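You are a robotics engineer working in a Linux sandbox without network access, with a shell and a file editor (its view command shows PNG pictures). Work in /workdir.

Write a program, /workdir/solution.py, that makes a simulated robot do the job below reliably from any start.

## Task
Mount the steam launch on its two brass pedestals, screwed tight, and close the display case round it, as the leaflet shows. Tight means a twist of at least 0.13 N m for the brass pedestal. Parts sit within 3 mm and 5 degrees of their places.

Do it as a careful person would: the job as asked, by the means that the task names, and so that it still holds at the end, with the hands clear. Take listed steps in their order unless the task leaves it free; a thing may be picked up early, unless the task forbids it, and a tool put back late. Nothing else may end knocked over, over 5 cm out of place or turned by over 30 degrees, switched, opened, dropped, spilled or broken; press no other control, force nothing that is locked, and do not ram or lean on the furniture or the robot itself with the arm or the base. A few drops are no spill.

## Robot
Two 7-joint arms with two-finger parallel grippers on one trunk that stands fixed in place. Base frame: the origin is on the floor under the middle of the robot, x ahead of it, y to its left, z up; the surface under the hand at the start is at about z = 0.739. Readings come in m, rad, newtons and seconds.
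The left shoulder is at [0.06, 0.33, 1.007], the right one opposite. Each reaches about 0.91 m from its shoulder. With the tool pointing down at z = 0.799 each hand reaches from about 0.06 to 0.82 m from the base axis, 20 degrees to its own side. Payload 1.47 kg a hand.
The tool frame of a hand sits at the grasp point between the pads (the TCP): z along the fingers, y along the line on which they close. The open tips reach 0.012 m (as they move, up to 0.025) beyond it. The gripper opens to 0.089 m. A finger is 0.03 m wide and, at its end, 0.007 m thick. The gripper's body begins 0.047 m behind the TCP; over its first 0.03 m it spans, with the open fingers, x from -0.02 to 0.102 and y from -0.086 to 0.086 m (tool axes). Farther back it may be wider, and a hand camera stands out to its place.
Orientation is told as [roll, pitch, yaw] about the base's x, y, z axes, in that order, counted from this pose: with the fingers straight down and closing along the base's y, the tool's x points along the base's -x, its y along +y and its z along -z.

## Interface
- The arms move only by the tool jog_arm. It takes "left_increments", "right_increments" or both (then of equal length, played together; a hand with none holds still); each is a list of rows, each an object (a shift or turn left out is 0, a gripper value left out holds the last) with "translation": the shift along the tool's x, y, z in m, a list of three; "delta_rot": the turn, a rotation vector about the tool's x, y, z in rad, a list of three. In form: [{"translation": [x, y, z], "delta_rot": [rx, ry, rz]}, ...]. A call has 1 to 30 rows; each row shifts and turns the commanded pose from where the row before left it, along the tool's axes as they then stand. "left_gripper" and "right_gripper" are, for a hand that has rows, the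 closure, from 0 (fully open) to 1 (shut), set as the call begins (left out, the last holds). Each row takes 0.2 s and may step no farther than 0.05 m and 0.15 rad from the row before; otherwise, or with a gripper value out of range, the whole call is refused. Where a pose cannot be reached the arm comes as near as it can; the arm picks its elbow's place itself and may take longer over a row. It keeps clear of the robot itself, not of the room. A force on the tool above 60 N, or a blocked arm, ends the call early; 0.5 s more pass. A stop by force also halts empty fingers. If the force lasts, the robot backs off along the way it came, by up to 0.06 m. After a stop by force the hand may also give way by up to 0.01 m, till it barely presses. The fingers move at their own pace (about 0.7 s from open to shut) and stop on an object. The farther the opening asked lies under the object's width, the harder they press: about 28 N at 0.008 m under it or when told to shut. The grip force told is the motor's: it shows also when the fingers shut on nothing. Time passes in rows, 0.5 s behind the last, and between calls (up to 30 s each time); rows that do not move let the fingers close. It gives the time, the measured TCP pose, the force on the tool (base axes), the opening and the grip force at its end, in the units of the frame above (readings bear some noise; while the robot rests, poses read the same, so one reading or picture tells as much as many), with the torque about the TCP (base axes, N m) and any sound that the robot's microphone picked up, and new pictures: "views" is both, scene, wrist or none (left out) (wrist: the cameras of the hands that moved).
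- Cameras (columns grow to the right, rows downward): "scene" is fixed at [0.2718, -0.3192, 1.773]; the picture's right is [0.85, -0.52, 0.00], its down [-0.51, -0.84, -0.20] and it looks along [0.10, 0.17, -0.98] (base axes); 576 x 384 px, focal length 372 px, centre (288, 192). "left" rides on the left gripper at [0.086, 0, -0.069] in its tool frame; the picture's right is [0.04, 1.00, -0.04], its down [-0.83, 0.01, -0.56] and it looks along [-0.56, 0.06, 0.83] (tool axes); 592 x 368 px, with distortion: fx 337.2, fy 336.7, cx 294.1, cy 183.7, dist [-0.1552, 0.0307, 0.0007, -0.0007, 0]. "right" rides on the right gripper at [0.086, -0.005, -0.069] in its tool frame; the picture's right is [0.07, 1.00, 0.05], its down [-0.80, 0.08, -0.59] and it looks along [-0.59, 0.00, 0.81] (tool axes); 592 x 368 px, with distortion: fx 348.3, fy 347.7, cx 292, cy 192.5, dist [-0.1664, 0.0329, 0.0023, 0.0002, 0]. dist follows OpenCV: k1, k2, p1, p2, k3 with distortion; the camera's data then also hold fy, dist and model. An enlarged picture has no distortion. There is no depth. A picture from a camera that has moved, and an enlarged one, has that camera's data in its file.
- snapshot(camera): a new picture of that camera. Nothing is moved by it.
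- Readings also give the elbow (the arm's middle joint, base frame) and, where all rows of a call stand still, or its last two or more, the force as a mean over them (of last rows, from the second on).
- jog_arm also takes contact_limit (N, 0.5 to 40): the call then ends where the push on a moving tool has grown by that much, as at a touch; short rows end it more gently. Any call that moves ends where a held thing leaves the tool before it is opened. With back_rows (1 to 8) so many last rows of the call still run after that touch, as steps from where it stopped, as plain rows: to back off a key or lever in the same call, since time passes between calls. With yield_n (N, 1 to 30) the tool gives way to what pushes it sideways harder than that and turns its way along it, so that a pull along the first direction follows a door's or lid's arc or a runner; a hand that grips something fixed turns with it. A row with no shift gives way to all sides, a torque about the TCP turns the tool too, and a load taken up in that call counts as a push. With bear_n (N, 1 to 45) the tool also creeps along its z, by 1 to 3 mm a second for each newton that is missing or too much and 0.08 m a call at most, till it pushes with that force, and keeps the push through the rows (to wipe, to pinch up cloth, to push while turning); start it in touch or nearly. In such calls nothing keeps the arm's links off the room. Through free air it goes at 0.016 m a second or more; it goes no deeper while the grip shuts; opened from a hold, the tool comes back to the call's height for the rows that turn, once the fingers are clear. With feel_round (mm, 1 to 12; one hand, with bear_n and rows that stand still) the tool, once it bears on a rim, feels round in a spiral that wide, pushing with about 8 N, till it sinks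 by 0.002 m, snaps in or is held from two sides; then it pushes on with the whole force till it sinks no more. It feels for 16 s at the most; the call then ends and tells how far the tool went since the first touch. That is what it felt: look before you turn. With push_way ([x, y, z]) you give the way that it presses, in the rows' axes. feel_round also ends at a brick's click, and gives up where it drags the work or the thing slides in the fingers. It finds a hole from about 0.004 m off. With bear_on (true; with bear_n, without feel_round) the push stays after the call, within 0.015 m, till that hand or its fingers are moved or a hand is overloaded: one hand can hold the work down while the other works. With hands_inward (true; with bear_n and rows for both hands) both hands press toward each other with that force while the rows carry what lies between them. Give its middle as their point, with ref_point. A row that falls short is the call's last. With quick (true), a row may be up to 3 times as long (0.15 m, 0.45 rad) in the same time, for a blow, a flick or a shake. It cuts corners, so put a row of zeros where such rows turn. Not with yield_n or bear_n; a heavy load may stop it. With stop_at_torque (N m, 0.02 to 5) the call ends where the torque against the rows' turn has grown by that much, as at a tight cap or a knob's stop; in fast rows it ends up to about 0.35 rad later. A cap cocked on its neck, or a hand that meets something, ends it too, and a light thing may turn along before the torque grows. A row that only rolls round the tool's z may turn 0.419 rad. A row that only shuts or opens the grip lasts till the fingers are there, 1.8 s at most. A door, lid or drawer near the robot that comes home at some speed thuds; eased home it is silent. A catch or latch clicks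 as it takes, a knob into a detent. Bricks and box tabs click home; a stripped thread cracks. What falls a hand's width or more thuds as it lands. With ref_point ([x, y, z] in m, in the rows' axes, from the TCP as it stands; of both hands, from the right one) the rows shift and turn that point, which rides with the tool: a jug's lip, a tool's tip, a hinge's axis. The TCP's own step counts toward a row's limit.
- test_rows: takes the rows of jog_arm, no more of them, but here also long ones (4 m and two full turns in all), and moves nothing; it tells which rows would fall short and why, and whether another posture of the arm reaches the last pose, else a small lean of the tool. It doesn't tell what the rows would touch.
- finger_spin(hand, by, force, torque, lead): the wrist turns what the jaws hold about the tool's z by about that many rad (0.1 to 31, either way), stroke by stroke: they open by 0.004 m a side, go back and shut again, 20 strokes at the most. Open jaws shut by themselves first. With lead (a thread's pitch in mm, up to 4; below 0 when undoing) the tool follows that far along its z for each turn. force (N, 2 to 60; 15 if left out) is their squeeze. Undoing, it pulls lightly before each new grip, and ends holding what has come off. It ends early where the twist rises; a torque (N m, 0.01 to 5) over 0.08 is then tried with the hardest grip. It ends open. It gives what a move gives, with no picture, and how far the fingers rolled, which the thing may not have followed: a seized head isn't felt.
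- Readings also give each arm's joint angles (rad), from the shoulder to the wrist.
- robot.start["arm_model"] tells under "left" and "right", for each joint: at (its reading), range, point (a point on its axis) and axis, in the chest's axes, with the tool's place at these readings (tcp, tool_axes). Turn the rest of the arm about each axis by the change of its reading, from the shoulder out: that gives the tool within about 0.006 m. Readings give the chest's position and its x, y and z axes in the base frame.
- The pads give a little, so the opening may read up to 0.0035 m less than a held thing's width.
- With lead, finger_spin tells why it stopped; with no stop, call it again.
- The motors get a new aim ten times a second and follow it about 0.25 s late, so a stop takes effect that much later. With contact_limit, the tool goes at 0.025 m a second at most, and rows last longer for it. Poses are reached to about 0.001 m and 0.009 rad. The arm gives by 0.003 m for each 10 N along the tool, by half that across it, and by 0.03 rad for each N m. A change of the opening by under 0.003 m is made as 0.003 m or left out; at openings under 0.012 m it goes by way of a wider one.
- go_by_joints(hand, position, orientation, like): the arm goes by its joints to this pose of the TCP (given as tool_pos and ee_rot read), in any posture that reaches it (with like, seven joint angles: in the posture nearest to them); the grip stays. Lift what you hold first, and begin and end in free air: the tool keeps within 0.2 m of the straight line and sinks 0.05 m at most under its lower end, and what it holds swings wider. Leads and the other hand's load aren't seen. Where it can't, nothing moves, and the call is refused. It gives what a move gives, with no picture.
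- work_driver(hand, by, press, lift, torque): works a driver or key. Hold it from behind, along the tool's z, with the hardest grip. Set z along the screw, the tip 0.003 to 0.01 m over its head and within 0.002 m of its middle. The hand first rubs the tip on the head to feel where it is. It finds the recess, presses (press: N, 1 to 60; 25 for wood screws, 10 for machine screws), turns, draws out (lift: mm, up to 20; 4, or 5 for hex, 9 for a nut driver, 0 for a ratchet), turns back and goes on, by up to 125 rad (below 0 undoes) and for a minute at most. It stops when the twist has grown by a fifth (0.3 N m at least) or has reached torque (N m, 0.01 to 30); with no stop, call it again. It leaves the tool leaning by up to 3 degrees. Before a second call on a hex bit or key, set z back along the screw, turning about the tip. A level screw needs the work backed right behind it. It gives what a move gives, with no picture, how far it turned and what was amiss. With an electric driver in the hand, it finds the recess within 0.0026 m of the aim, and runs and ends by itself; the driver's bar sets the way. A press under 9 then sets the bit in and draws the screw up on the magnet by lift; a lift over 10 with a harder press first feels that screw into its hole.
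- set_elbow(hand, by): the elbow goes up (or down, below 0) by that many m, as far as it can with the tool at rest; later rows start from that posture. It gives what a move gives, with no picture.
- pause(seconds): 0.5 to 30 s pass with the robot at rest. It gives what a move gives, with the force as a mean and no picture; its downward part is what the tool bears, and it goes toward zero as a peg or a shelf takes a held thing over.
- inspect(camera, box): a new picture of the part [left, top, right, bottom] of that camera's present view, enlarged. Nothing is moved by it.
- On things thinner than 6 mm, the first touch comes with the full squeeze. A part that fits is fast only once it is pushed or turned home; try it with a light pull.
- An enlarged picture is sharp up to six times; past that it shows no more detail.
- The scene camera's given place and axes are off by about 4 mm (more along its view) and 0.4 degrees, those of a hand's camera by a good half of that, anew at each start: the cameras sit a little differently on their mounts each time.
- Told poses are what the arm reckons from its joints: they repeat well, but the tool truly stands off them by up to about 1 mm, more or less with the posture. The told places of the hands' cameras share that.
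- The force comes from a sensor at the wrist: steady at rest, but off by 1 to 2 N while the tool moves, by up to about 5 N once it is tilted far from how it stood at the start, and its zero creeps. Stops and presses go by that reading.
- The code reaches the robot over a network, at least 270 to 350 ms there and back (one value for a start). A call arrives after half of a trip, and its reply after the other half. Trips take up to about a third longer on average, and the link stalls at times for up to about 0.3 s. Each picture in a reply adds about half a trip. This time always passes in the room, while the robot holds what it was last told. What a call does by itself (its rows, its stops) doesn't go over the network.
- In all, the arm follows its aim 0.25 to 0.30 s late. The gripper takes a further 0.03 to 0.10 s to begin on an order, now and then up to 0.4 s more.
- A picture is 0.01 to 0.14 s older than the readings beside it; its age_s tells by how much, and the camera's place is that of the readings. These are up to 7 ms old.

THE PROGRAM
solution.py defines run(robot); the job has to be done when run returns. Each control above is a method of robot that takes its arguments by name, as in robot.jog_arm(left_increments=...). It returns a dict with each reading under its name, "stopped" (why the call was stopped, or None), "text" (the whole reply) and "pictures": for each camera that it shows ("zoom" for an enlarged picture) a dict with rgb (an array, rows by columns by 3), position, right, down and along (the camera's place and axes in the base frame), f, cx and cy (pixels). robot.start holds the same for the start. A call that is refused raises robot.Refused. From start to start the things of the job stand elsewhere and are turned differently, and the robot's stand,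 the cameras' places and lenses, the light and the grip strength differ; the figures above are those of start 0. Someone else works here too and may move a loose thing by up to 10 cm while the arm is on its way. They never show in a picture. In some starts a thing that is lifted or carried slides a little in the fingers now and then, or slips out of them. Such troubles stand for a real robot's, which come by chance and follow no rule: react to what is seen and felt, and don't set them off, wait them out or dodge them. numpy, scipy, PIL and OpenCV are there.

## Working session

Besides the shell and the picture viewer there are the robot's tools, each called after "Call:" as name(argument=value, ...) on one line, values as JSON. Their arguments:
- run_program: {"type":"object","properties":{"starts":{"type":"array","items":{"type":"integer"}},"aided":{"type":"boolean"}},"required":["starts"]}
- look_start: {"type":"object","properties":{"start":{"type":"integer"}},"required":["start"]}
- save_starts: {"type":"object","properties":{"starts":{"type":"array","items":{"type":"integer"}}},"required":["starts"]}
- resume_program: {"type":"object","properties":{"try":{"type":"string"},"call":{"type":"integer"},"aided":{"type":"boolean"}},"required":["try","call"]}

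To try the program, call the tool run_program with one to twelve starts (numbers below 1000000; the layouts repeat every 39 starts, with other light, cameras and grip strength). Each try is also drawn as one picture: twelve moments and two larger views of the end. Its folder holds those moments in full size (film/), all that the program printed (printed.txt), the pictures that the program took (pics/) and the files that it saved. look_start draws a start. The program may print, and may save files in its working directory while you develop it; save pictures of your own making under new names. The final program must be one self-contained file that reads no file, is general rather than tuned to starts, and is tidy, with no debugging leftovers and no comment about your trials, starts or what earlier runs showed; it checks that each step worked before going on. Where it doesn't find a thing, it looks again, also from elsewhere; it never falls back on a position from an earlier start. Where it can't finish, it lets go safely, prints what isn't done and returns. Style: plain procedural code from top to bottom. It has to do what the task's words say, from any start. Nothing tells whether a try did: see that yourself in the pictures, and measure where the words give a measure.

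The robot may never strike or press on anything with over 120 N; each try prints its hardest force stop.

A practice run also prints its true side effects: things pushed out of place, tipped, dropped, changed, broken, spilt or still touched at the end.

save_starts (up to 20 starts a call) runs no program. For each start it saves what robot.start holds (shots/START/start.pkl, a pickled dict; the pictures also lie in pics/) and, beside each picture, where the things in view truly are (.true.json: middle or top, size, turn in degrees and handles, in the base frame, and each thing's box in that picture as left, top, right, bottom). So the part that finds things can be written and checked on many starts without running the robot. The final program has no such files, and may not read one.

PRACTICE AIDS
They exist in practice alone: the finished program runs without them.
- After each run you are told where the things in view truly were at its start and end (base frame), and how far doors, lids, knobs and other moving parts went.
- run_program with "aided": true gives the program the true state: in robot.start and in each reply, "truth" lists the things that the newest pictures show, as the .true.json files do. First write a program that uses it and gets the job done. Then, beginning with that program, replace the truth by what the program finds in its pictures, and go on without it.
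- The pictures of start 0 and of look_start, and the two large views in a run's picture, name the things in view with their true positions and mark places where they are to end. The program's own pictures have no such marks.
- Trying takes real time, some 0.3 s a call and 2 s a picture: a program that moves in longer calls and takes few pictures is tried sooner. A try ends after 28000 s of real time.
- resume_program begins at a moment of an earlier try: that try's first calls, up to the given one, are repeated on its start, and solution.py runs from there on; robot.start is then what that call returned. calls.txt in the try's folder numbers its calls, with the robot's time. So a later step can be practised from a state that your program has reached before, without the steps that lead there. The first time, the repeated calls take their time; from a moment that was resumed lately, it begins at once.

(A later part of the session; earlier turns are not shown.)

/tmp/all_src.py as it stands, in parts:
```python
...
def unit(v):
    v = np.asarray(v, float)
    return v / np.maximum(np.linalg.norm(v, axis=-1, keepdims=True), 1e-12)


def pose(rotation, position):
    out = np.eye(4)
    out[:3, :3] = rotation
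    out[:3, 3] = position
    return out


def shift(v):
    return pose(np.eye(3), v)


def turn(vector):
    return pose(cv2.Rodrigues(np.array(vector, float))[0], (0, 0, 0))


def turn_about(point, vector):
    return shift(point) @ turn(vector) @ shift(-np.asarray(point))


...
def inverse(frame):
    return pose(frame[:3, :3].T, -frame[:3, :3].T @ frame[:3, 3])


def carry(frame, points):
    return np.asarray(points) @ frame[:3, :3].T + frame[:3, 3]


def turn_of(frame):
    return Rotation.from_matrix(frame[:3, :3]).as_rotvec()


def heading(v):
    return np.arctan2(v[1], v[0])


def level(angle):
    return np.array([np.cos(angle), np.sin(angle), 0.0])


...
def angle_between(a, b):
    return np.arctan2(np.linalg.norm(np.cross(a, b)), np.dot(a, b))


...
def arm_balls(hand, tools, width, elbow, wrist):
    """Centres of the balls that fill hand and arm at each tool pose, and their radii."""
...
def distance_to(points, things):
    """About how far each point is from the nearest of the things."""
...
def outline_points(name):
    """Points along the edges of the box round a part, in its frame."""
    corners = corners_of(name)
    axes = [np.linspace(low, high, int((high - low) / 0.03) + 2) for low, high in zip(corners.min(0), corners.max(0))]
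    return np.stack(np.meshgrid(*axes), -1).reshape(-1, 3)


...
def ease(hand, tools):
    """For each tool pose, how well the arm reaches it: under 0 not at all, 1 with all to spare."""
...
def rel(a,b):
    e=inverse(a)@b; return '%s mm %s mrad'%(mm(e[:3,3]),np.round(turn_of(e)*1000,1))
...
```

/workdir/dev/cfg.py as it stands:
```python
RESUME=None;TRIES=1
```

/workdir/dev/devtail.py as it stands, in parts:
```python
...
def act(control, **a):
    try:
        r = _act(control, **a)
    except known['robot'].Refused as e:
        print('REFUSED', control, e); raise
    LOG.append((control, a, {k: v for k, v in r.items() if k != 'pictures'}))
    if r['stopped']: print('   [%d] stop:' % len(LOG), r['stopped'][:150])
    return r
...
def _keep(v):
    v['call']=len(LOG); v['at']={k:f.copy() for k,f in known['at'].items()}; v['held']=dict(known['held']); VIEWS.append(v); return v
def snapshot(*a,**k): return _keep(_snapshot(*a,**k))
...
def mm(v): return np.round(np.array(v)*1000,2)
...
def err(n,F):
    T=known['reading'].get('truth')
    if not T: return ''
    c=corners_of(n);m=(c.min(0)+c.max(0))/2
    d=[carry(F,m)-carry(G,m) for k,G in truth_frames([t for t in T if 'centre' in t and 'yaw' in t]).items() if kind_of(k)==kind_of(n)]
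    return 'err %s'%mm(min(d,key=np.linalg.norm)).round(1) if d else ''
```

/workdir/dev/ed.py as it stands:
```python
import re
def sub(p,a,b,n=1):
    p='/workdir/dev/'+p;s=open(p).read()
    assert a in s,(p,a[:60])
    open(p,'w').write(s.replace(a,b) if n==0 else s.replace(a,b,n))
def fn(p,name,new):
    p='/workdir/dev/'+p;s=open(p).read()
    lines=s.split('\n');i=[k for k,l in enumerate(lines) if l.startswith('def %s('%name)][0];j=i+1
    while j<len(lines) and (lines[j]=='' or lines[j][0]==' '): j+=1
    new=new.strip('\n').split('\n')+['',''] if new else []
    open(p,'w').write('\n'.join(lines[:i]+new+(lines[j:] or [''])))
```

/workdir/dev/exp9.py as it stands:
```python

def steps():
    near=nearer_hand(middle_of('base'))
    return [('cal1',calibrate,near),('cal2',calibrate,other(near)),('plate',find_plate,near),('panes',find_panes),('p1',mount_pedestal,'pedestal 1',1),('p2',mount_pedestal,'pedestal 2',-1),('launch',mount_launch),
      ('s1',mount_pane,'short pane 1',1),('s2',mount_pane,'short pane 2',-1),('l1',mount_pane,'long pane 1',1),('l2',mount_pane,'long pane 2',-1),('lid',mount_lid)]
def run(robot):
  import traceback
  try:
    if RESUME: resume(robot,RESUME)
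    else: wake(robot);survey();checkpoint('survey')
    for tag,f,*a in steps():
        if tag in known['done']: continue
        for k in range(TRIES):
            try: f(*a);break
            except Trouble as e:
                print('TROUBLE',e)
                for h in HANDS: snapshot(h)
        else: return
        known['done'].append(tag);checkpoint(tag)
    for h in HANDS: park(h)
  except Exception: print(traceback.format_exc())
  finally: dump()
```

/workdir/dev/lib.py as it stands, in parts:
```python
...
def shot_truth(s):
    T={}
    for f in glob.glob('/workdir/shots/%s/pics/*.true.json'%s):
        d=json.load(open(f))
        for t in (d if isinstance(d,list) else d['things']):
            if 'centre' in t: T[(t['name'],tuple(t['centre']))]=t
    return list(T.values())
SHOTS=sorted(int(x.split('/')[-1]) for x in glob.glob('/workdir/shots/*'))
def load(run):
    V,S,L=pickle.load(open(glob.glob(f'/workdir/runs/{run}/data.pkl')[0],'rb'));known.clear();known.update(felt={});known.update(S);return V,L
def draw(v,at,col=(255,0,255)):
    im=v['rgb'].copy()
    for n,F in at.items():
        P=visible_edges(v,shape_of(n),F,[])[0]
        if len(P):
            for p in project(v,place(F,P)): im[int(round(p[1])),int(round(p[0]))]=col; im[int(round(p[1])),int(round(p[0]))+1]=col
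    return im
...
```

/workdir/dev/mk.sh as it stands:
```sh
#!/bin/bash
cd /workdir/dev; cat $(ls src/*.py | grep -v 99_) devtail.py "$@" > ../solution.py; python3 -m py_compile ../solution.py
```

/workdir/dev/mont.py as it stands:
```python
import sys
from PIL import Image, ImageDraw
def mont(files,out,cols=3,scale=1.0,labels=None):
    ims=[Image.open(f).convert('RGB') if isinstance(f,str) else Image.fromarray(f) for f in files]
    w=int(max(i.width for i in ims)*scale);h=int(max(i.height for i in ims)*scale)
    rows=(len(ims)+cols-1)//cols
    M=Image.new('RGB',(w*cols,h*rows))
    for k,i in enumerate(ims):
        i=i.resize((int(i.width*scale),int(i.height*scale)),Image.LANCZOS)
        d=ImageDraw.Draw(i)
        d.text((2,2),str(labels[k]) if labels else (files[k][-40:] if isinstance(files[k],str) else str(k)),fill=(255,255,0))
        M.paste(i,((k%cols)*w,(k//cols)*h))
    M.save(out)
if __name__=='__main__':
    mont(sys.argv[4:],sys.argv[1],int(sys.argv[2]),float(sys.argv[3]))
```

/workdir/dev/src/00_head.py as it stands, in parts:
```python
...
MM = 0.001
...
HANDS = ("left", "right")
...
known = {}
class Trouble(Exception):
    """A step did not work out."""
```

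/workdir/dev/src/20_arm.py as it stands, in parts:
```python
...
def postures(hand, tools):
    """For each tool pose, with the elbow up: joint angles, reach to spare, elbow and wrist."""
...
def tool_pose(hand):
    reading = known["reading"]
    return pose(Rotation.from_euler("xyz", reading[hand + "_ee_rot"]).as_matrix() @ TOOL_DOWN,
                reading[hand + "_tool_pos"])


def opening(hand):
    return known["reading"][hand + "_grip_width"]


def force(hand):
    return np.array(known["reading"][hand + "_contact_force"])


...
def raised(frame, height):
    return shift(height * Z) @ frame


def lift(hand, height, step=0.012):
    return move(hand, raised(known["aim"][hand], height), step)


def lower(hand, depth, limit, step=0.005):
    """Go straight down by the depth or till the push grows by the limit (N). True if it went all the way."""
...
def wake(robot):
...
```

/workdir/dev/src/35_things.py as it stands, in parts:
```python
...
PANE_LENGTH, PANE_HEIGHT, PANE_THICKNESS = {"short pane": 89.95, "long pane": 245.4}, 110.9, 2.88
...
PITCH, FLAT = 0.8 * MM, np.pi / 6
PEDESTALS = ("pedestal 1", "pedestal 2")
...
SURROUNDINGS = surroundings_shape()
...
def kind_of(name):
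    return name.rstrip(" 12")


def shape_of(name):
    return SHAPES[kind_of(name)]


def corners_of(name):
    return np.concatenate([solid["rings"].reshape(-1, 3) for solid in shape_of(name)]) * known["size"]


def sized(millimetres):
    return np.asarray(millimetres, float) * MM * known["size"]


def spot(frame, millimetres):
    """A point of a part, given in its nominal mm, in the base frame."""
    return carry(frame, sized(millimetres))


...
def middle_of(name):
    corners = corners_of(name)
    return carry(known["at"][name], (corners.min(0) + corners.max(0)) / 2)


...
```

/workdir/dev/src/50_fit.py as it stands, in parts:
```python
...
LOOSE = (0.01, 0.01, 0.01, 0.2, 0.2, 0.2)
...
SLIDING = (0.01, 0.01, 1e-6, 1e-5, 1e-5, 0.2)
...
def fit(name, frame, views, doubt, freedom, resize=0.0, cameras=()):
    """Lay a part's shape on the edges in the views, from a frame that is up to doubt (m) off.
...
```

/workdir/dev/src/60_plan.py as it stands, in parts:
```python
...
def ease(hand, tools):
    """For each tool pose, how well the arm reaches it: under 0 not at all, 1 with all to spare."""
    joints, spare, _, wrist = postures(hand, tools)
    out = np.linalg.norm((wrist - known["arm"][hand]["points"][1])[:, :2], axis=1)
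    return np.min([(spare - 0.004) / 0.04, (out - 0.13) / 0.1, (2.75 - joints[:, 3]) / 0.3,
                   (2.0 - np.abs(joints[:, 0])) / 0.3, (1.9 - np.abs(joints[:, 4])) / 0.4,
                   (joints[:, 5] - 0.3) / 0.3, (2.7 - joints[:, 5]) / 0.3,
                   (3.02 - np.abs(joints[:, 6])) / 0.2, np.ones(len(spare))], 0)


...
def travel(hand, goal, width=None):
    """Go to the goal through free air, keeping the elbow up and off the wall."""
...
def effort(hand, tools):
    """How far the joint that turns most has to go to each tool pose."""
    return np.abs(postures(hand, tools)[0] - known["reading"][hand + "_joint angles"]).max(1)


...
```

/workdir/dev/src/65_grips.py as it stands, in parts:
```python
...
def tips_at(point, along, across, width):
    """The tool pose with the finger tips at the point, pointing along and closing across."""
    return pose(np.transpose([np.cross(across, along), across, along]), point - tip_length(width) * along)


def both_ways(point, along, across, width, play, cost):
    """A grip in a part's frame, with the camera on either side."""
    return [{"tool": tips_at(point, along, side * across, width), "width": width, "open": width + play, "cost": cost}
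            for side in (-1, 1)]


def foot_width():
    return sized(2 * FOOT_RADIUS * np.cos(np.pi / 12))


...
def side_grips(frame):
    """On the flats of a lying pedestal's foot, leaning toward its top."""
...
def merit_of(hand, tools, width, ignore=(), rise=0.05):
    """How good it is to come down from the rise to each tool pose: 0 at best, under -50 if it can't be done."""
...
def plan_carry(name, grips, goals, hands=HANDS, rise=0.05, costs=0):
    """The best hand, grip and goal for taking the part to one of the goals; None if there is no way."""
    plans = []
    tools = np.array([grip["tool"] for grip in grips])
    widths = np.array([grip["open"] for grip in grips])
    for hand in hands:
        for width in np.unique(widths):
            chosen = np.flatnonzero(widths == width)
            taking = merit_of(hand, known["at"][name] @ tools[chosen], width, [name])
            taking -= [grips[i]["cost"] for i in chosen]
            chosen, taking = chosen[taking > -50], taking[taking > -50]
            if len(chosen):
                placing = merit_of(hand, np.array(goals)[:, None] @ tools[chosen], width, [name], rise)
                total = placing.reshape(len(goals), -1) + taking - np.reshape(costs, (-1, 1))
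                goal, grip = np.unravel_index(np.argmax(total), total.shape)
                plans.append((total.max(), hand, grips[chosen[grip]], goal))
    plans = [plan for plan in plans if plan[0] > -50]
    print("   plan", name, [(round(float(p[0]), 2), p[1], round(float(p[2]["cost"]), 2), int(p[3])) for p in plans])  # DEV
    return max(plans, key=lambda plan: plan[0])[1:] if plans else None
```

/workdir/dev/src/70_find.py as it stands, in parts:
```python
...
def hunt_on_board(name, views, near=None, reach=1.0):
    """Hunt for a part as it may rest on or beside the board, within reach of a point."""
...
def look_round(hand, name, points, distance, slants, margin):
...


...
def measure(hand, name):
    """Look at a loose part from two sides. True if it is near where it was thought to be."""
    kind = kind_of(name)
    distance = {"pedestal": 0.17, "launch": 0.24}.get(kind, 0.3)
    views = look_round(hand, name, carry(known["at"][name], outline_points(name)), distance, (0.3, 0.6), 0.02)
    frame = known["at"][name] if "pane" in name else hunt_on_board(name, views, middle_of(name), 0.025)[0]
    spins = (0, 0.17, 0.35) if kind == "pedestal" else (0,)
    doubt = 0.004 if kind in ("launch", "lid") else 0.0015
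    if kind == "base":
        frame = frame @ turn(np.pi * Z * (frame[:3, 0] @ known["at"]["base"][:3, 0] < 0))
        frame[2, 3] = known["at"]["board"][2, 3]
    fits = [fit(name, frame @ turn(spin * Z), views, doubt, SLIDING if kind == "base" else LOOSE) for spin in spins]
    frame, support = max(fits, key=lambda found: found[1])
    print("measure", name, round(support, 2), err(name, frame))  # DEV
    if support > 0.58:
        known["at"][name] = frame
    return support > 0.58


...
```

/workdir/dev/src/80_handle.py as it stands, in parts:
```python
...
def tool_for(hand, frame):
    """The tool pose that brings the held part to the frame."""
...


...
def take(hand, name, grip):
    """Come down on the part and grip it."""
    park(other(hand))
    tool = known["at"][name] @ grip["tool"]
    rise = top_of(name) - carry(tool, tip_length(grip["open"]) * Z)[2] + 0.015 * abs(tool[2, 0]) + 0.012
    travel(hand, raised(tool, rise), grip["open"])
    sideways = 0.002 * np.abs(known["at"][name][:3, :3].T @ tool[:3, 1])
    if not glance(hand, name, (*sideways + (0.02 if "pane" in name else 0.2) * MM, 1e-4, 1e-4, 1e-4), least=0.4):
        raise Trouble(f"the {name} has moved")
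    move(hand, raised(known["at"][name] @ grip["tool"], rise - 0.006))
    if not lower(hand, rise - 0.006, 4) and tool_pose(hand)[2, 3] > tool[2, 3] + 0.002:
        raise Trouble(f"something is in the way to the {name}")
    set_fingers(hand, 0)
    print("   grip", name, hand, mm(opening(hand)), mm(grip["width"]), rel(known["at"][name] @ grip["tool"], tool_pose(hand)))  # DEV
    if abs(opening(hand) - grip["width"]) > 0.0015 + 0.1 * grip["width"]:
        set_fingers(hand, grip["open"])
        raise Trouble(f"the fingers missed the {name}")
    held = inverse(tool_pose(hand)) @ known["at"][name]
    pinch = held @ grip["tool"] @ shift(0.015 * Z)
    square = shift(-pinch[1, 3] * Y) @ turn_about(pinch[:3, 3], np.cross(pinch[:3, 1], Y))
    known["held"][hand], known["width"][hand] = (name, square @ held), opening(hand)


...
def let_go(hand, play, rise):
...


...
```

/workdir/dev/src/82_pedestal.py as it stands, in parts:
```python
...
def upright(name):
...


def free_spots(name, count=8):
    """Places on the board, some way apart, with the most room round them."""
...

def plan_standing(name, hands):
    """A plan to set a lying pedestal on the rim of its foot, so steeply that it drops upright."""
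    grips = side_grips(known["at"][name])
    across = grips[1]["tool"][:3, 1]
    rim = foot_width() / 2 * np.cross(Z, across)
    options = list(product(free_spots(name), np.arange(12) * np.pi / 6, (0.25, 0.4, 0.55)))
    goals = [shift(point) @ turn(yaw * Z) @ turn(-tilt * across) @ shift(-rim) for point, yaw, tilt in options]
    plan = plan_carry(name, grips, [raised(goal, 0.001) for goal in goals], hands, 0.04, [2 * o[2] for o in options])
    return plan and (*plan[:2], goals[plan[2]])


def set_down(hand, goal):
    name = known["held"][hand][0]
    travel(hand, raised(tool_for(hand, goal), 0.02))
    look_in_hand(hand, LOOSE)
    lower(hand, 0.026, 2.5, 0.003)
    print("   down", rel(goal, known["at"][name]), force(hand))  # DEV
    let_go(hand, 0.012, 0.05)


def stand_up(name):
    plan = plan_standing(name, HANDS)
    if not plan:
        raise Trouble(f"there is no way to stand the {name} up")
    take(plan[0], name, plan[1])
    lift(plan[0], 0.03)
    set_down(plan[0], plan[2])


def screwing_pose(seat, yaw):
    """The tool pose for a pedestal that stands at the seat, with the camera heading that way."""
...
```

Call:
run_program(starts=[0], aided=true)

```text
start 0: the program ran to its end; ended at 201 s after 78 calls; force stops 0; side effects: none; picture: runs/017_start0/film.png
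truly, at the start (base frame, m): display case base middle [0.437, -0.066, 0.817], turned -80.0 degrees; model steam launch middle [0.271, 0.125, 0.789], turned 87.0 degrees; display case lid middle [0.392, -0.388, 0.766], turned 6.0 degrees; long pane middle [0.449, 0.261, 0.81], turned -3.0 degrees; short pane middle [0.511, 0.176, 0.81], turned -3.0 degrees; long pane middle [0.447, 0.227, 0.81], turned -3.0 degrees; short pane middle [0.509, 0.143, 0.81], turned -3.0 degrees; brass pedestal middle [0.466, 0.12, 0.763], turned 97.0 degrees; brass pedestal middle [0.308, -0.197, 0.763], turned 23.0 degrees; display case project board middle [0.412, -0.054, 0.755], turned -93.0 degrees; display case leaflet middle [0.766, -0.07, 0.872], turned -85.0 degrees
truly, at the end (base frame, m): display case base middle [0.437, -0.066, 0.817], turned -80.0 degrees; model steam launch middle [0.271, 0.125, 0.789], turned 87.0 degrees; display case lid middle [0.392, -0.388, 0.766], turned 6.0 degrees; long pane middle [0.449, 0.261, 0.81], turned -3.0 degrees; short pane middle [0.511, 0.176, 0.81], turned -3.0 degrees; long pane middle [0.447, 0.227, 0.81], turned -3.0 degrees; short pane middle [0.509, 0.143, 0.81], turned -3.0 degrees; brass pedestal middle [0.466, 0.12, 0.763], turned 97.0 degrees; brass pedestal middle [0.308, -0.197, 0.763], turned 23.0 degrees; display case project board middle [0.412, -0.054, 0.755], turned -93.0 degrees
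   elbow right [-6.11 55.63  5.57] 8.6
   elbow right [-6.84 45.52  3.61] 12.7
board 0.08136292719266171 0.7808988764044944 1.015839637725661
   hunt base 0.26 [24. -8.  2.] 1.0
   hunt lid 0.03 [  -1. -333.    6.] 1.0
   hunt launch 0.22 [-160.  173.    3.] 0.98
   hunt pedestal 1 0.43 [ -94. -156.   12.] 0.46
   hunt pedestal 2 0.19 [ 30. 182.  17.] 0.19
== checkpoint survey call 15 t 40.8
calib right 0.97 0.9995 [ 2.52  0.86  6.27 -0.65 -5.66 -0.54 -2.09] [-0.84  0.23 -2.49] mm [ 0.   0.  14.2] mrad
   glance base 0.97 [0. 0. 0.] mm [ 0.  0. -0.] mrad
   [31] stop: stopped in row 9 (right hand): the force on the tool changed by as much as was asked; the commanded pose now lies on the row's line, as far along as t
touch -0.73 0.97 1.0001 [ 2.53  0.45  6.54 -0.92 -5.72 -0.59 -1.22]
== checkpoint cal1 call 33 t 80.3
calib left 0.93 0.9994 [-1.89  0.53 -4.34  2.51 -2.77 -1.78 -2.05] [-0.15 -0.37  0.82] mm [-0.   0.  -2.3] mrad
   glance base 0.87 [-0. -0. -0.] mm [-0. -0. -0.] mrad
   [51] stop: stopped in row 9 (left hand): the force on the tool changed by as much as was asked; the commanded pose now lies on the row's line, as far along as th
touch -1.02 0.95 0.9996 [-1.95 -0.   -3.82  2.36 -2.45 -2.08 -0.69]
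== checkpoint cal2 call 53 t 123.2
   elbow left [ 31.63 -45.63   3.95] 130.5
plate 0.37559113
== checkpoint plate call 59 t 144.6
   hunt long pane 1 0.56 [ 20. 286.   4.] 1.0
   long pane 1 0.9
   hunt long pane 2 0.41 [ 21. 320.   4.] 1.0
   long pane 2 0.83
   hunt short pane 1 0.53 [ 84. 215.   5.] 1.0
   short pane 1 0.81
   hunt short pane 2 0.3 [ 85. 242.   3.] 1.0
   short pane 2 0.88
== checkpoint panes call 69 t 170.9
   hunt pedestal 1 0.26 [ -89. -158.   12.] 0.01
measure pedestal 1 0.96 err [-0.2 -0.  -0.1]
   plan pedestal 1 []
TROUBLE there is no way to stand the pedestal 1 up
```

```bash
cd /workdir/dev; sed -i "s/if r\['stopped'\]: print('   \[%d\] stop:' % len(LOG), r\['stopped'\]\[:150\])/if r['stopped'] and 'was asked' not in r['stopped'] and 'amount asked' not in r['stopped']: print('   [%d] stop:' % len(LOG), r['stopped'][:150])/" devtail.py; cat > t5.py <<'E'
from lib import *
V,L=load('017_start0')
known['reading']['truth']=shot_truth(0)
for n,F in known['at'].items(): print(n,err(n,F),mm(F[:3,2]))
n='pedestal 1';g=side_grips(known['at'][n]);tools=np.array([x['tool'] for x in g]);w=g[0]['open']
def why(h,tool,w,ign):
    c,r=arm_balls(h,tool[None],w,*postures(h,tool[None])[2:])
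    for nm,th in [(m,(shape_of(m),F)) for m,F in known['at'].items() if m not in ign]+[('sur%d'%j,([x],known['at']['board'])) for j,x in enumerate(SURROUNDINGS)]:
        d=(distance_to(c,[th])-r)[0]
        if d.min()<.004: print('  ',nm,mm(d.min()),mm(carry(inverse(tool),c[0,d.argmin()])))
for h in HANDS: print(merit_of(h,known['at'][n]@tools,w,[n]),ease(h,known['at'][n]@tools))
for t in tools[::2]: why('right',known['at'][n]@t,w,[n])
across=g[1]['tool'][:3,1];rim=foot_width()/2*np.cross(Z,across);p=free_spots(n);print(np.array(p))
G=shift(p[0])@turn(-.4*across)@shift(-rim);print(G@tools[0],carry(G,corners_of(n))[:,2].min());why('right',G@tools[0],w,[n])
E
python3 t5.py
```

```text
board err [-0.6 -5.1 -0. ] [   0.    0. 1000.]
base err [-0.  -0.5  0.2] [  -0.    0. 1000.]
lid err [-0.1 -3.2  2.5] [   0.    0. 1000.]
launch err [-2.5 -2.9 -1.4] [176.63  -7.41 984.25]
pedestal 1 err [-0.2 -0.  -0.1] [-393.95  919.1    -7.31]
pedestal 2 err [-0.2 -0.7  3.8] [978.69 -83.19 187.73]
long pane 1 err [ 0.1 -0.6  0.1] [ -1.05  20.35 999.79]
long pane 2 err [ 0.3 -0.8  0.6] [  1.57  19.84 999.8 ]
short pane 1 err [1.3 4.  0.5] [ -8.82 -70.76 997.45]
short pane 2 err [0.5 0.1 0. ] [ -5.26 -19.32 999.8 ]
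[-100.     -100.       -0.1398 -100.        0.     -100.        0.     -100.    ] [-0.4382 -0.4382  0.5881 -0.4761  1.     -0.5324  1.     -0.5638]
[-100. -100. -100. -100. -100. -100. -100. -100.] [-0.2828 -0.2828 -0.5251 -0.5251 -0.6621 -0.6621 -0.6225 -0.6225]
   board 3.82 [-11.5   20.92  21.15]
   board 3.4 [-11.5   20.92  21.15]
   board 2.87 [-11.5   20.92  21.15]
   board 3.57 [11.5  20.92 21.15]
[[ 0.307  -0.1332  0.7507]
 [ 0.3036 -0.1931  0.7507]
 [ 0.3251 -0.2544  0.7507]
 [ 0.3729  0.1434  0.7507]
 [ 0.2741 -0.2715  0.7507]
 [ 0.543   0.0536  0.7507]
 [ 0.4748 -0.2629  0.7507]
 [ 0.3739 -0.2772  0.7507]]
[[ 0.3408  0.866  -0.3658  0.3173]
 [ 0.5903 -0.5    -0.6337 -0.1155]
 [-0.7317  0.     -0.6816  0.7835]
 [ 0.      0.      0.      1.    ]] 0.750654468955341
   board -7.47 [ 95.27  -5.57 -81.31]
   base -28.27 [ 95.27  -5.57 -81.31]
```

```bash
cd /workdir/dev; cat >> lib.py <<'E'
def why(h,tool,w,ign,lim=.004):
    c,r=arm_balls(h,tool[None],w,*postures(h,tool[None])[2:])
    for nm,th in [(m,(shape_of(m),F)) for m,F in known['at'].items() if m not in ign]+[('sur%d'%j,([x],known['at']['board'])) for j,x in enumerate(SURROUNDINGS)]:
        d=(distance_to(c,[th])-r)[0]
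        if d.min()<lim: print('  ',nm,mm(d.min()),mm(carry(inverse(tool),c[0,d.argmin()])))
E
cat > t5.py <<'E'
from lib import *
V,L=load('017_start0')
n='pedestal 1';g=side_grips(known['at'][n]);tools=np.array([x['tool'] for x in g]);w=g[0]['open']
print(known['arm']['right']['range'].T,known['arm']['right']['upper'],known['arm']['right']['fore'])
print(postures('right',known['at'][n]@tools)[0][::3])
o=[]
for s in SHOTS:
    if s>38 and s!=53: continue
    o.append('%d:'%s+' '.join('(%.2f,%.2f,%d)'%(*t['centre'][:2],t['tilt']) for t in shot_truth(s) if 'pedestal' in t['name']))
print('  '.join(o))
E
python3 t5.py
```

```text
[[-3.0543 -2.0246 -3.0543 -0.0524 -3.0543 -1.6581 -3.0543]
 [ 3.0543  2.0595  3.0543  3.1591  3.0543  3.1067  3.0543]] [ 0.0525 -0.      0.2929] [-0.0776  0.0001  0.3425]
[[ 0.6912 -0.1509  0.      2.8348 -0.6309  0.6253  2.4106]
 [ 0.5656 -0.2091  0.      2.9075 -0.409   0.4694 -1.039 ]
 [ 0.4281 -0.2295  0.      2.9368  0.4022  0.4242  1.2241]]
0:(0.47,0.12,90) (0.31,-0.20,90)  1:(0.43,-0.13,90) (0.41,-0.31,90)  2:(0.32,0.24,90) (0.36,-0.03,0)  3:(0.45,-0.06,90) (0.57,-0.10,90)  4:(0.35,0.25,90) (0.46,-0.19,90)  6:(0.45,0.00,90) (0.48,-0.09,90)  7:(0.32,-0.06,90) (0.41,-0.12,90)  8:(0.34,0.04,104) (0.49,0.00,90)  9:(0.39,-0.21,90) (0.40,-0.29,90)  10:(0.33,0.12,90) (0.44,-0.19,90)  11:(0.30,-0.03,90) (0.38,-0.11,0)  12:(0.39,-0.01,90) (0.48,-0.10,90)  13:(0.36,-0.14,90) (0.44,-0.18,0)  15:(0.27,-0.11,90) (0.36,-0.19,90)  16:(0.45,-0.11,90) (0.40,-0.15,0)  17:(0.37,-0.08,90) (0.54,-0.13,90)  18:(0.34,-0.10,90) (0.44,-0.18,90)  19:(0.27,-0.03,104) (0.43,-0.15,90)  20:(0.41,-0.01,90) (0.43,-0.15,90)  21:(0.33,-0.07,0) (0.45,-0.20,90)  22:(0.44,-0.12,90) (0.47,-0.24,0)  23:(0.39,0.02,90) (0.45,-0.11,0)  24:(0.38,-0.17,90) (0.43,-0.25,90)  25:(0.31,-0.05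,90) (0.34,-0.09,90)  26:(0.24,-0.01,90) (0.40,-0.14,90)  27:(0.54,-0.19,90) (0.50,-0.30,90)  28:(0.39,0.03,90) (0.48,-0.01,90)  29:(0.44,-0.07,76) (0.72,-0.14,90)  30:(0.45,0.01,90) (0.50,-0.10,90)  31:(0.48,-0.06,90) (0.52,-0.16,90)  32:(0.41,0.13,90) (0.44,0.06,90)  33:(0.25,-0.18,90) (0.35,-0.20,90)  34:(0.28,-0.03,90) (0.53,-0.11,90)  35:(0.42,-0.20,90) (0.38,-0.23,0)  36:(0.42,0.17,90) (0.54,0.05,90)  37:(0.32,-0.07,76) (0.45,-0.14,90)  38:(0.32,0.16,104) (0.48,-0.12,90)  53:(0.28,-0.02,104) (0.37,-0.01,0)
```

```bash
cd /workdir/dev; cat > exp10.py <<'E'

def run(robot):
    wake(robot)
    for h,s in(('right',-1),):
      for (x,y) in((.31,-.2),(.28,-.19),(.25,-.18),(.22,-.2),(.27,-.3)):
        for lean in(0,-.4,.4):
          for yaw in (0,1.57,2.7):
            out=heading(np.array([x-.06,y+.33]));al=np.sin(lean)*level(out)-np.cos(lean)*Z
            T=tips_at(np.array([x,y,.755]),al,level(out-np.pi/2),.03)@turn(yaw*Z)
            st=inverse(tool_pose(h))@T
            r=robot.test_rows(**{h+'_increments':[{'translation':st[:3,3].tolist(),'delta_rot':turn_of(st).tolist()}]})
            j=postures(h,T)[0][0]
            print(x,y,lean,yaw,j[[3,5]].round(2),round(ease(h,T)[0],1),r['text'][:110].replace('\n',' '))
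E
./mk.sh exp10.py
```

```text
(no output)
```

Call:
run_program(starts=[0])

```text
start 0: the program ran to its end; ended at 16 s after 45 calls; force stops 0; side effects: none; picture: runs/018_start0/film.png
truly, at the start (base frame, m): display case base middle [0.437, -0.066, 0.817], turned -80.0 degrees; model steam launch middle [0.271, 0.125, 0.789], turned 87.0 degrees; display case lid middle [0.392, -0.388, 0.766], turned 6.0 degrees; long pane middle [0.449, 0.261, 0.81], turned -3.0 degrees; short pane middle [0.511, 0.176, 0.81], turned -3.0 degrees; long pane middle [0.447, 0.227, 0.81], turned -3.0 degrees; short pane middle [0.509, 0.143, 0.81], turned -3.0 degrees; brass pedestal middle [0.466, 0.12, 0.763], turned 97.0 degrees; brass pedestal middle [0.308, -0.197, 0.763], turned 23.0 degrees; display case project board middle [0.412, -0.054, 0.755], turned -93.0 degrees; display case leaflet middle [0.766, -0.07, 0.872], turned -85.0 degrees
truly, at the end (base frame, m): display case base middle [0.437, -0.066, 0.817], turned -80.0 degrees; model steam launch middle [0.271, 0.125, 0.789], turned 87.0 degrees; display case lid middle [0.392, -0.388, 0.766], turned 6.0 degrees; long pane middle [0.449, 0.261, 0.81], turned -3.0 degrees; short pane middle [0.511, 0.176, 0.81], turned -3.0 degrees; long pane middle [0.447, 0.227, 0.81], turned -3.0 degrees; short pane middle [0.509, 0.143, 0.81], turned -3.0 degrees; brass pedestal middle [0.466, 0.12, 0.763], turned 97.0 degrees; brass pedestal middle [0.308, -0.197, 0.763], turned 23.0 degrees; display case project board middle [0.412, -0.054, 0.755], turned -93.0 degrees; display case leaflet middle [0.766, -0.07, 0.872], turned -85.0 degrees
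w 1 (row 1: joint 2, 7 at its end (1 is at the shoulder); short by 0.122 m and 
0.25 -0.18 -0.4 2.7 [2.67 0.89] 0.3 every row is in reach
0.25 -0.18 0.4 0 [ 2.91 -0.08] -3.0 right hand would fall short: row 1 (row 1: the arm would meet the robot's body; short by 0.058 m and 0.401 rad
0.25 -0.18 0.4 1.57 [ 2.91 -0.08] -3.0 right hand would fall short: row 1 (row 1: joint 2, 7 at its end (1 is at the shoulder); short by 0.161 m and 
0.25 -0.18 0.4 2.7 [ 2.91 -0.08] -3.0 right hand would fall short: row 1 (row 1: the arm would meet the robot's body; short by 0.062 m and 0.192 rad
0.22 -0.2 0 0 [3.17 0.53] -1.4 every row is in reach
0.22 -0.2 0 1.57 [3.17 0.53] -1.4 right hand would fall short: row 1 (row 1: joint 2, 7 at its end (1 is at the shoulder); short by 0.151 m and 
0.22 -0.2 0 2.7 [3.17 0.53] -1.4 every row is in reach
0.22 -0.2 -0.4 0 [2.79 0.87] -0.1 every row is in reach
0.22 -0.2 -0.4 1.57 [2.79 0.87] -0.1 right hand would fall short: row 1 (row 1: joint 2, 7 at its end (1 is at the shoulder); short by 0.126 m and 
0.22 -0.2 -0.4 2.7 [2.79 0.87] -0.1 every row is in reach
0.22 -0.2 0.4 0 [ 3.12 -0.18] -1.6 right hand would fall short: row 1 (row 1: joint 4 at its end (1 is at the shoulder); short by 0.083 m and 0.5
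0.22 -0.2 0.4 1.57 [ 3.12 -0.18] -1.6 right hand would fall short: row 1 (row 1: joint 2, 7 at its end (1 is at the shoulder); short by 0.173 m and 
0.22 -0.2 0.4 2.7 [ 3.12 -0.18] -1.6 right hand would fall short: row 1 (row 1: joint 4 at its end (1 is at the shoulder); short by 0.092 m and 0.2
0.27 -0.3 0 0 [3.15 0.51] -1.3 every row is in reach
0.27 -0.3 0 1.57 [3.15 0.51] -1.3 right hand would fall short: row 1 (row 1: joint 2, 7 at its end (1 is at the shoulder); short by 0.116 m and 
0.27 -0.3 0 2.7 [3.15 0.51] -1.3 every row is in reach
0.27 -0.3 -0.4 0 [2.77 0.88] -0.1 every row is in reach
0.27 -0.3 -0.4 1.57 [2.77 0.88] -0.1 right hand would fall short: row 1 (row 1: joint 2, 7 at its end (1 is at the shoulder); short by 0.103 m and 
0.27 -0.3 -0.4 2.7 [2.77 0.88] -0.1 every row is in reach
0.27 -0.3 0.4 0 [ 3.15 -0.2 ] -1.7 right hand would fall short: row 1 (row 1: joint 4 at its end (1 is at the shoulder); short by 0.069 m and 0.6
0.27 -0.3 0.4 1.57 [ 3.15 -0.2 ] -1.7 right hand would fall short: row 1 (row 1: joint 2, 7 at its end (1 is at the shoulder); short by 0.129 m and 
0.27 -0.3 0.4 2.7 [ 3.15 -0.2 ] -1.7 right hand would fall short: row 1 (row 1: joint 4 at its end (1 is at the shoulder); short by 0.071 m and 0.1
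```

```bash
cd /workdir; grep -v ' 1.57 ' runs/018_start0/printed.txt | head -16 | sed 's/right hand would fall short: row 1 (row 1://' | cut -c1-100
```

```text
0.31 -0.2 0 0 [2.91 0.44] -0.5 every row is in reach
0.31 -0.2 0 2.7 [2.91 0.44] -0.5 every row is in reach
0.31 -0.2 -0.4 0 [2.53 0.92] 0.7 every row is in reach
0.31 -0.2 -0.4 2.7 [2.53 0.92] 0.7 every row is in reach
0.31 -0.2 0.4 0 [ 2.78 -0.08] -3.1 every row is in reach
0.31 -0.2 0.4 2.7 [ 2.78 -0.08] -3.1 every row is in reach
0.28 -0.19 0 0 [2.98 0.44] -0.8 every row is in reach
0.28 -0.19 0 2.7 [2.98 0.44] -0.8 every row is in reach
0.28 -0.19 -0.4 0 [2.6 0.9] 0.5 every row is in reach
0.28 -0.19 -0.4 2.7 [2.6 0.9] 0.5 every row is in reach
0.28 -0.19 0.4 0 [ 2.85 -0.07] -3.1 every row is in reach
0.28 -0.19 0.4 2.7 [ 2.85 -0.07] -3.1 every row is in reach
0.25 -0.18 0 0 [3.05 0.46] -1.0 every row is in reach
0.25 -0.18 0 2.7 [3.05 0.46] -1.0 every row is in reach
0.25 -0.18 -0.4 0 [2.67 0.89] 0.3 every row is in reach
0.25 -0.18 -0.4 2.7 [2.67 0.89] 0.3 every row is in reach
```

```bash
cd /workdir/dev; python3 - <<'E'
from ed import *
sub('src/60_plan.py','(out - 0.13) / 0.1, (2.75 - joints[:, 3]) / 0.3','(out - 0.12) / 0.1, (3.08 - joints[:, 3]) / 0.4')
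fn('src/65_grips.py','both_ways','''
def both_ways(point, along, across, width, play, cost):
    """A grip in a part's frame, with the camera on either side."""
    tools = [tips_at(point, along, side * across, width) for side in (-1, 1)]
    return [{"tool": tool, "shut": tool, "width": width, "open": width + play, "cost": cost} for tool in tools]
''')
fn('src/65_grips.py','side_grips','''
def upper_flat(frame):
    return level(np.round(heading(frame[2, :3]) / FLAT) * FLAT)


def side_grips(frame):
    """On the flats of a lying pedestal's foot; it swings square to fingers that come a little askew."""
    up, grips = upper_flat(frame), []
    for lean, skew in product((0.35, 0.17, 0, -0.17), (0, -0.2, 0.2)):
        back = np.cos(lean) * up + np.sin(lean) * Z
        tips = (2.8 * MM - foot_width() / 2 + 0.015 * abs(np.sin(lean))) * up + (0.015 * np.cos(lean) - 0.5 * MM) * Z
        grips += [dict(grip, tool=turn_about(0.005 * Z, skew * up) @ grip["tool"])
                  for grip in both_ways(tips, -back, np.cross(Z, up), foot_width(), 0.011, 3 * abs(skew))]
    return grips
''')
sub('src/65_grips.py','''    tools = np.array([grip["tool"] for grip in grips])
    widths = np.array([grip["open"] for grip in grips])
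''','''    tools, shut, widths = (np.array([grip[key] for grip in grips]) for key in ("tool", "shut", "open"))
''')
sub('src/65_grips.py','np.array(goals)[:, None] @ tools[chosen]','np.array(goals)[:, None] @ shut[chosen]')
fn('src/82_pedestal.py','plan_standing','''
def tilted_stands(name, up):
    """Frames, and their costs, of a pedestal that leans on its foot's rim so little that it will drop upright."""
    options = list(product(free_spots(name), np.arange(12) * np.pi / 6, (0.25, 0.4, 0.55)))
    goals = [shift(point + MM * Z) @ turn(yaw * Z) @ turn(tilt * np.cross(up, Z)) @ shift(foot_width() / 2 * up)
             for point, yaw, tilt in options]
    return np.array(goals), 2 * np.array([tilt for _, _, tilt in options])
''')
fn('src/82_pedestal.py','set_down','''
def set_down(hand, goals, costs):
    """Put the held part down in the handiest of the frames."""
    name = known["held"][hand][0]  # DEV
    tools = tool_for(hand, goals)
    best = np.argmax(merit_of(hand, tools, opening(hand) + 0.012, rise=0.04) - costs - 0.03 * effort(hand, tools))
    travel(hand, raised(tools[best], 0.02))
    lower(hand, 0.028, 2.5, 0.003)
    print("   down", goals[best][2, 2].round(2), rel(goals[best], known["at"][name]), force(hand))  # DEV
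    let_go(hand, 0.012, 0.05)
''')
fn('src/82_pedestal.py','stand_up','''
def stand_up(name):
    goals, costs = tilted_stands(name, upper_flat(known["at"][name]))
    plan = plan_carry(name, side_grips(known["at"][name]), goals, HANDS, 0.04, costs)
    if not plan:
        raise Trouble(f"there is no way to stand the {name} up")
    take(plan[0], name, plan[1])
    lift(plan[0], 0.03)
    set_down(plan[0], goals, costs)
''')
sub('src/80_handle.py','pinch = held @ grip["tool"] @ shift(0.015 * Z)','pinch = held @ grip["shut"] @ shift(0.015 * Z)')
sub('src/70_find.py','''    spins = (0, 0.17, 0.35) if kind == "pedestal" else (0,)
''','''    swings = ([spin * Z for spin in (0, 0.17, 0.35)] if kind == "pedestal" else
              [lean * X for lean in np.linspace(-0.09, 0.09, 7)] if "pane" in name else [0 * Z])
    top = corners_of(name)[:, 2].max() * Z
''')
sub('src/70_find.py','''    fits = [fit(name, frame @ turn(spin * Z), views, doubt, SLIDING if kind == "base" else LOOSE) for spin in spins]
''','''    fits = [fit(name, frame @ turn_about(top, swing), views, doubt, SLIDING if kind == "base" else LOOSE)
            for swing in swings]
''')
E
echo "RESUME='/workdir/runs/017_start0/ck_panes.pkl';TRIES=1" > cfg.py; ./mk.sh cfg.py exp9.py
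```

```text
(no output)
```

Call:
resume_program(try="017_start0", call=69, aided=true)

```text
start 0: the program ran to its end; ended at 255 s after 33 calls; force stops 0; side effects: pedestal is still touched; picture: runs/019_start0/film.png
truly, at the start (base frame, m): display case base middle [0.437, -0.066, 0.817], turned -80.0 degrees; model steam launch middle [0.271, 0.125, 0.789], turned 87.0 degrees; display case lid middle [0.392, -0.388, 0.766], turned 6.0 degrees; long pane middle [0.449, 0.261, 0.81], turned -3.0 degrees; short pane middle [0.511, 0.176, 0.81], turned -3.0 degrees; long pane middle [0.447, 0.227, 0.81], turned -3.0 degrees; short pane middle [0.509, 0.143, 0.81], turned -3.0 degrees; brass pedestal middle [0.466, 0.12, 0.763], turned 97.0 degrees; brass pedestal middle [0.308, -0.197, 0.763], turned 23.0 degrees; display case project board middle [0.412, -0.054, 0.755], turned -93.0 degrees; display case leaflet middle [0.766, -0.07, 0.872], turned -85.0 degrees
truly, at the end (base frame, m): display case base middle [0.437, -0.066, 0.817], turned -80.0 degrees; model steam launch middle [0.271, 0.125, 0.789], turned 87.0 degrees; display case lid middle [0.392, -0.388, 0.766], turned 6.0 degrees; long pane middle [0.449, 0.261, 0.81], turned -3.0 degrees; short pane middle [0.511, 0.176, 0.81], turned -3.0 degrees; long pane middle [0.447, 0.227, 0.81], turned -3.0 degrees; short pane middle [0.509, 0.143, 0.81], turned -3.0 degrees; brass pedestal middle [0.466, 0.12, 0.763], turned 97.0 degrees; brass pedestal middle [0.443, -0.108, 0.912], turned 162.0 degrees; display case project board middle [0.412, -0.054, 0.755], turned -93.0 degrees; display case leaflet middle [0.766, -0.07, 0.872], turned -85.0 degrees
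   hunt pedestal 1 0.21 [ -89. -157.   10.] 0.08
measure pedestal 1 0.94 err [-0.4  0.1 -0.8]
   plan pedestal 1 [(-1.18, 'left', 0.6, 12), (-0.6, 'right', 0.0, 6)]
   glance pedestal 1 0.94 [ 0.    0.94 -0.03] mm [ 0. -0.  0.] mrad
   grip pedestal 1 right 23.6 23.85 [-0.54  0.07  0.58] mm [ 0.3  5.5 -2.4] mrad
   down 0.97 [ 0.38 -0.03 -0.62] mm [2.4 3.6 1. ] mrad [-0.1  0.   0.4]
   hunt pedestal 1 0.19 [  77. -213.   -0.] 0.97
measure pedestal 1 0.59 err [ 0.3  0.5 -0.9]
   glance pedestal 1 0.56 [0.18 0.05 0.04] mm [-0. -0. -0.] mrad
   grip pedestal 1 right 23.6 23.85 [-0.62  0.58 -1.14] mm [ 5.2 -0.6 -3.9] mrad
   sector right -3.186313266706624 3.9269908169872414 3.141592653589793
Traceback (most recent call last):
  File "solution.py", line 1708, in run
    try: f(*a);break
         ~^^^^
  File "solution.py", line 1530, in mount_pedestal
    put_on_stud(hand, name, stud, first)
    ~~~~~~~~~~~^^^^^^^^^^^^^^^^^^^^^^^^^
  File "solution.py", line 1455, in put_on_stud
    check_base(hand)
    ~~~~~~~~~~^^^^^^
  File "solution.py", line 1349, in check_base
    if not glance(hand, "base", SLIDING):
           ~~~~~~^^^^^^^^^^^^^^^^^^^^^^^
  File "solution.py", line 1281, in glance
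    frame, support = fit(name, known["at"][name], [view], doubt, freedom)
                     ~~~^^^^^^^^^^^^^^^^^^^^^^^^^^^^^^^^^^^^^^^^^^^^^^^^^
  File "solution.py", line 782, in fit
    found = [edge_marks(view, shape, adopt(values), things_but(name, view=view), 3 * blur) for view in views]
                                                    ~~~~~~~~~~^^^^^^^^^^^^^^^^^
  File "solution.py", line 441, in things_but
    return [(shape_of(name), frame) for name, frame in frames.items() if name not in names]
             ~~~~~~~~^^^^^^
  File "solution.py", line 412, in shape_of
    return SHAPES[kind_of(name)]
           ~~~~~~^^^^^^^^^^^^^^^
KeyError: 'right'
```

```bash
cd /workdir/dev; sed -i "s/ v\['held'\]=dict(known\['held'\]);//" devtail.py; cat > t5.py <<'E'
from lib import *
V,L=load('019_start0')
for v in V: v['held']={}
n='pedestal 1'
F=V[5]['at'][n];print(F[:3,2],len(V))
known['at']=V[5]['at']
mont([draw(v,{n:F}) for v in V[3:6]],'/tmp/m.png',3,1)
G=pose((turn(np.cross(F[:3,2],Z))@F)[:3,:3],F[:3,3])
for sp in (0,.17,.35):
    H,s=fit(n,G@turn(sp*Z),V[3:5],.0015,LOOSE);print(s,H[:3,2],rel(G,H))
E
python3 t5.py
```

```text
[-0.0723  0.1259  0.9894] 7
0.9077868852459017 [0.     0.0006 1.    ] [-1.07 -1.62  0.68] mm [-0.2 -0.3 -0.8] mrad
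0.919917864476386 [-0.0006  0.0003  1.    ] [-1.08 -1.61  0.67] mm [ 0.2  0.3 14.1] mrad
0.9301848049281314 [-0.0003 -0.0001  1.    ] [-1.09 -1.62  0.68] mm [ -0.1   0.6 498.4] mrad
```

```bash
cd /workdir/dev; python3 - <<'E'
from ed import *
fn('src/70_find.py','measure','''
def guesses(name, views):
    """Frames from which to start fitting a part, going by its colours near where it was."""
    before = known["at"][name]
    if "pane" in name:
        return [before @ turn_about(sized(PANE_HEIGHT) * Z, lean * X) for lean in np.linspace(-0.09, 0.09, 7)]
    frame = hunt_on_board(name, views, middle_of(name), 0.025)[0]
    if name == "base":
        frame[2, 3] = known["at"]["board"][2, 3]
        return [frame @ turn(np.pi * Z * (frame[:3, 0] @ before[:3, 0] < 0))]
    if name in PEDESTALS:
        tilt, axis = angle_between(Z, frame[:3, 2]), unit(np.cross(Z, frame[:3, 2]))
        changes = 0, np.round(tilt / (np.pi / 2)) * np.pi / 2 - tilt
        return [turn_about(spot(frame, (0, 0, 8)), change * axis) @ frame @ turn(spin * Z)
                for change in changes for spin in np.arange(3) * FLAT / 3]
    return [frame]


def measure(hand, name):
    """Look at a loose part from two sides. True if it is near where it was thought to be."""
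    distance = {"pedestal": 0.17, "launch": 0.24}.get(kind_of(name), 0.3)
    views = look_round(hand, name, carry(known["at"][name], outline_points(name)), distance, (0.3, 0.6), 0.02)
    doubt = 0.004 if name in ("base", "launch", "lid") else 0.0015
    fits = [fit(name, frame, views, doubt, SLIDING if name == "base" else LOOSE) for frame in guesses(name, views)]
    frame, support = max(fits, key=lambda found: found[1])
    print("measure", name, hand, round(support, 2), err(name, frame), frame[2, 2].round(3))  # DEV
    if support > 0.62:
        known["at"][name] = frame
    return support > 0.62
''')
E
./mk.sh cfg.py exp9.py
```

```text
(no output)
```

Call:
resume_program(try="017_start0", call=69, aided=true)

```text
start 0: the program ran to its end; ended at 371 s after 79 calls; force stops 0; side effects: none; picture: runs/020_start0/film.png
truly, at the start (base frame, m): display case base middle [0.437, -0.066, 0.817], turned -80.0 degrees; model steam launch middle [0.271, 0.125, 0.789], turned 87.0 degrees; display case lid middle [0.392, -0.388, 0.766], turned 6.0 degrees; long pane middle [0.449, 0.261, 0.81], turned -3.0 degrees; short pane middle [0.511, 0.176, 0.81], turned -3.0 degrees; long pane middle [0.447, 0.227, 0.81], turned -3.0 degrees; short pane middle [0.509, 0.143, 0.81], turned -3.0 degrees; brass pedestal middle [0.466, 0.12, 0.763], turned 97.0 degrees; brass pedestal middle [0.308, -0.197, 0.763], turned 23.0 degrees; display case project board middle [0.412, -0.054, 0.755], turned -93.0 degrees; display case leaflet middle [0.766, -0.07, 0.872], turned -85.0 degrees
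truly, at the end (base frame, m): display case base middle [0.436, -0.067, 0.817], turned -80.0 degrees; model steam launch middle [0.271, 0.125, 0.789], turned 87.0 degrees; display case lid middle [0.392, -0.388, 0.766], turned 6.0 degrees; long pane middle [0.449, 0.261, 0.81], turned -3.0 degrees; short pane middle [0.511, 0.176, 0.81], turned -3.0 degrees; long pane middle [0.447, 0.227, 0.81], turned -3.0 degrees; short pane middle [0.509, 0.143, 0.81], turned -3.0 degrees; brass pedestal middle [0.466, 0.12, 0.763], turned 97.0 degrees; brass pedestal middle [0.444, -0.109, 0.787], turned 111.0 degrees; display case project board middle [0.412, -0.054, 0.755], turned -93.0 degrees; display case leaflet middle [0.766, -0.07, 0.872], turned -85.0 degrees; laundry basket middle [0.678, 0.481, 0.787], turned 177.0 degrees
   hunt pedestal 1 0.2 [ -89. -157.   12.] 0.05
measure pedestal 1 right 0.96 err [-0.1 -0.   0.3] -0.0
   plan pedestal 1 [(-1.12, 'left', 0.6, 9), (-0.54, 'right', 0.0, 3)]
   glance pedestal 1 0.94 [-0.16 -0.27  0.15] mm [ 0.  0. -0.] mrad
   grip pedestal 1 right 24.0 23.85 [-0.13  0.77  0.28] mm [-0.4  0.9 -1.4] mrad
   down 0.97 [-0.64 -0.38 -0.11] mm [ 2.7 -3.5 -2.3] mrad [-0.1  0.   0.3]
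   hunt pedestal 1 0.19 [  76. -211.   -2.] 1.0
measure pedestal 1 right 0.9 err [ 0.6  0.9 -0.2] 1.0
   glance pedestal 1 0.92 [ 0.37 -0.08 -0.1 ] mm [-0.  0.  0.] mrad
   grip pedestal 1 right 23.6 23.85 [ 0.07 -0.22  0.44] mm [ 3.   3.9 -0.6] mrad
   sector right -3.186313266706624 3.9269908169872414 3.141592653589793
   glance base 0.97 [-0.39 -0.28  0.  ] mm [0. 0. 3.] mrad
   glance base 0.85 [-0.1  -0.22  0.  ] mm [0.  0.  0.1] mrad
   glance pedestal 1 0.98 [ 0.22 -0.5   0.7 ] mm [-5.2 -4.9 -6.8] mrad
   on stud [-0.04  0.55  3.06] mm [-0.1 -4.9  1. ] mrad [0.2 0.3 0.3]
   stroke True [-0.4   0.22  0.6 ] mm [   22.     -0.  -3136.9] mrad [-1.2 -0.5  2.6] 0.01 0.0236
   stroke True [0.1  0.2  0.89] mm [ -25.1   -0.  3141.1] mrad [-1.9 -0.4  2.4] 0.02 0.0236
   stroke True [-0.32 -0.29  0.97] mm [   22.     -4.7 -3134.9] mrad [-1.4 -0.8  2.7] 0.02 0.0236
   stroke True [ 0.1  -0.1  -0.24] mm [   29.8    -3.1 -3136.9] mrad [-1.2 -0.8  2.5] 0.02 0.0236
   stroke True [-0.41 -0.08  1.14] mm [   23.6    -6.3 -3140.9] mrad [-1.5 -0.3  2.3] -0.01 0.0236
   stroke False [-0.61 -0.07  0.53] mm [ -31.3    4.7 3129. ] mrad [1.  0.8 0.5] -0.07 0.0236
   tight 0.08 [-3.1 -1.6  7.4] 0.0236
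   tight 0.1 [-3.3 -1.3  7.2] 0.0236
   tight 0.12 [-3.5 -1.2  7.4] 0.0236
   tight 0.13 [-3.6 -1.4  7.4] 0.0236
   tight 0.13 [-3.6 -1.6  7.5] 0.0236
   tight 0.18 [-3.3 -1.8  7.7] 0.024
   tight 0.17 [-3.2 -1.6  7.6] 0.024
   tight 0.17 [-3.4 -1.5  7.1] 0.024
   tight 0.38 [-2.6 -1.4  6.7] 0.024
   glance base 0.94 [0.43 0.04 0.  ] mm [ 0.  -0.  -5.8] mrad
   glance pedestal 1 0.95 [-0.08 -0.47 -0.1 ] mm [ 0.  -0.  50.4] mrad
== checkpoint p1 call 139 t 350.3
   elbow right [43.23 62.16  6.94] 357.8
   hunt pedestal 2 0.22 [ 30. 179.  11.] 0.01
measure pedestal 2 left 0.94 err [ 0.3 -0.4 -0.4] 0.002
   plan pedestal 2 []
TROUBLE there is no way to stand the pedestal 2 up
```

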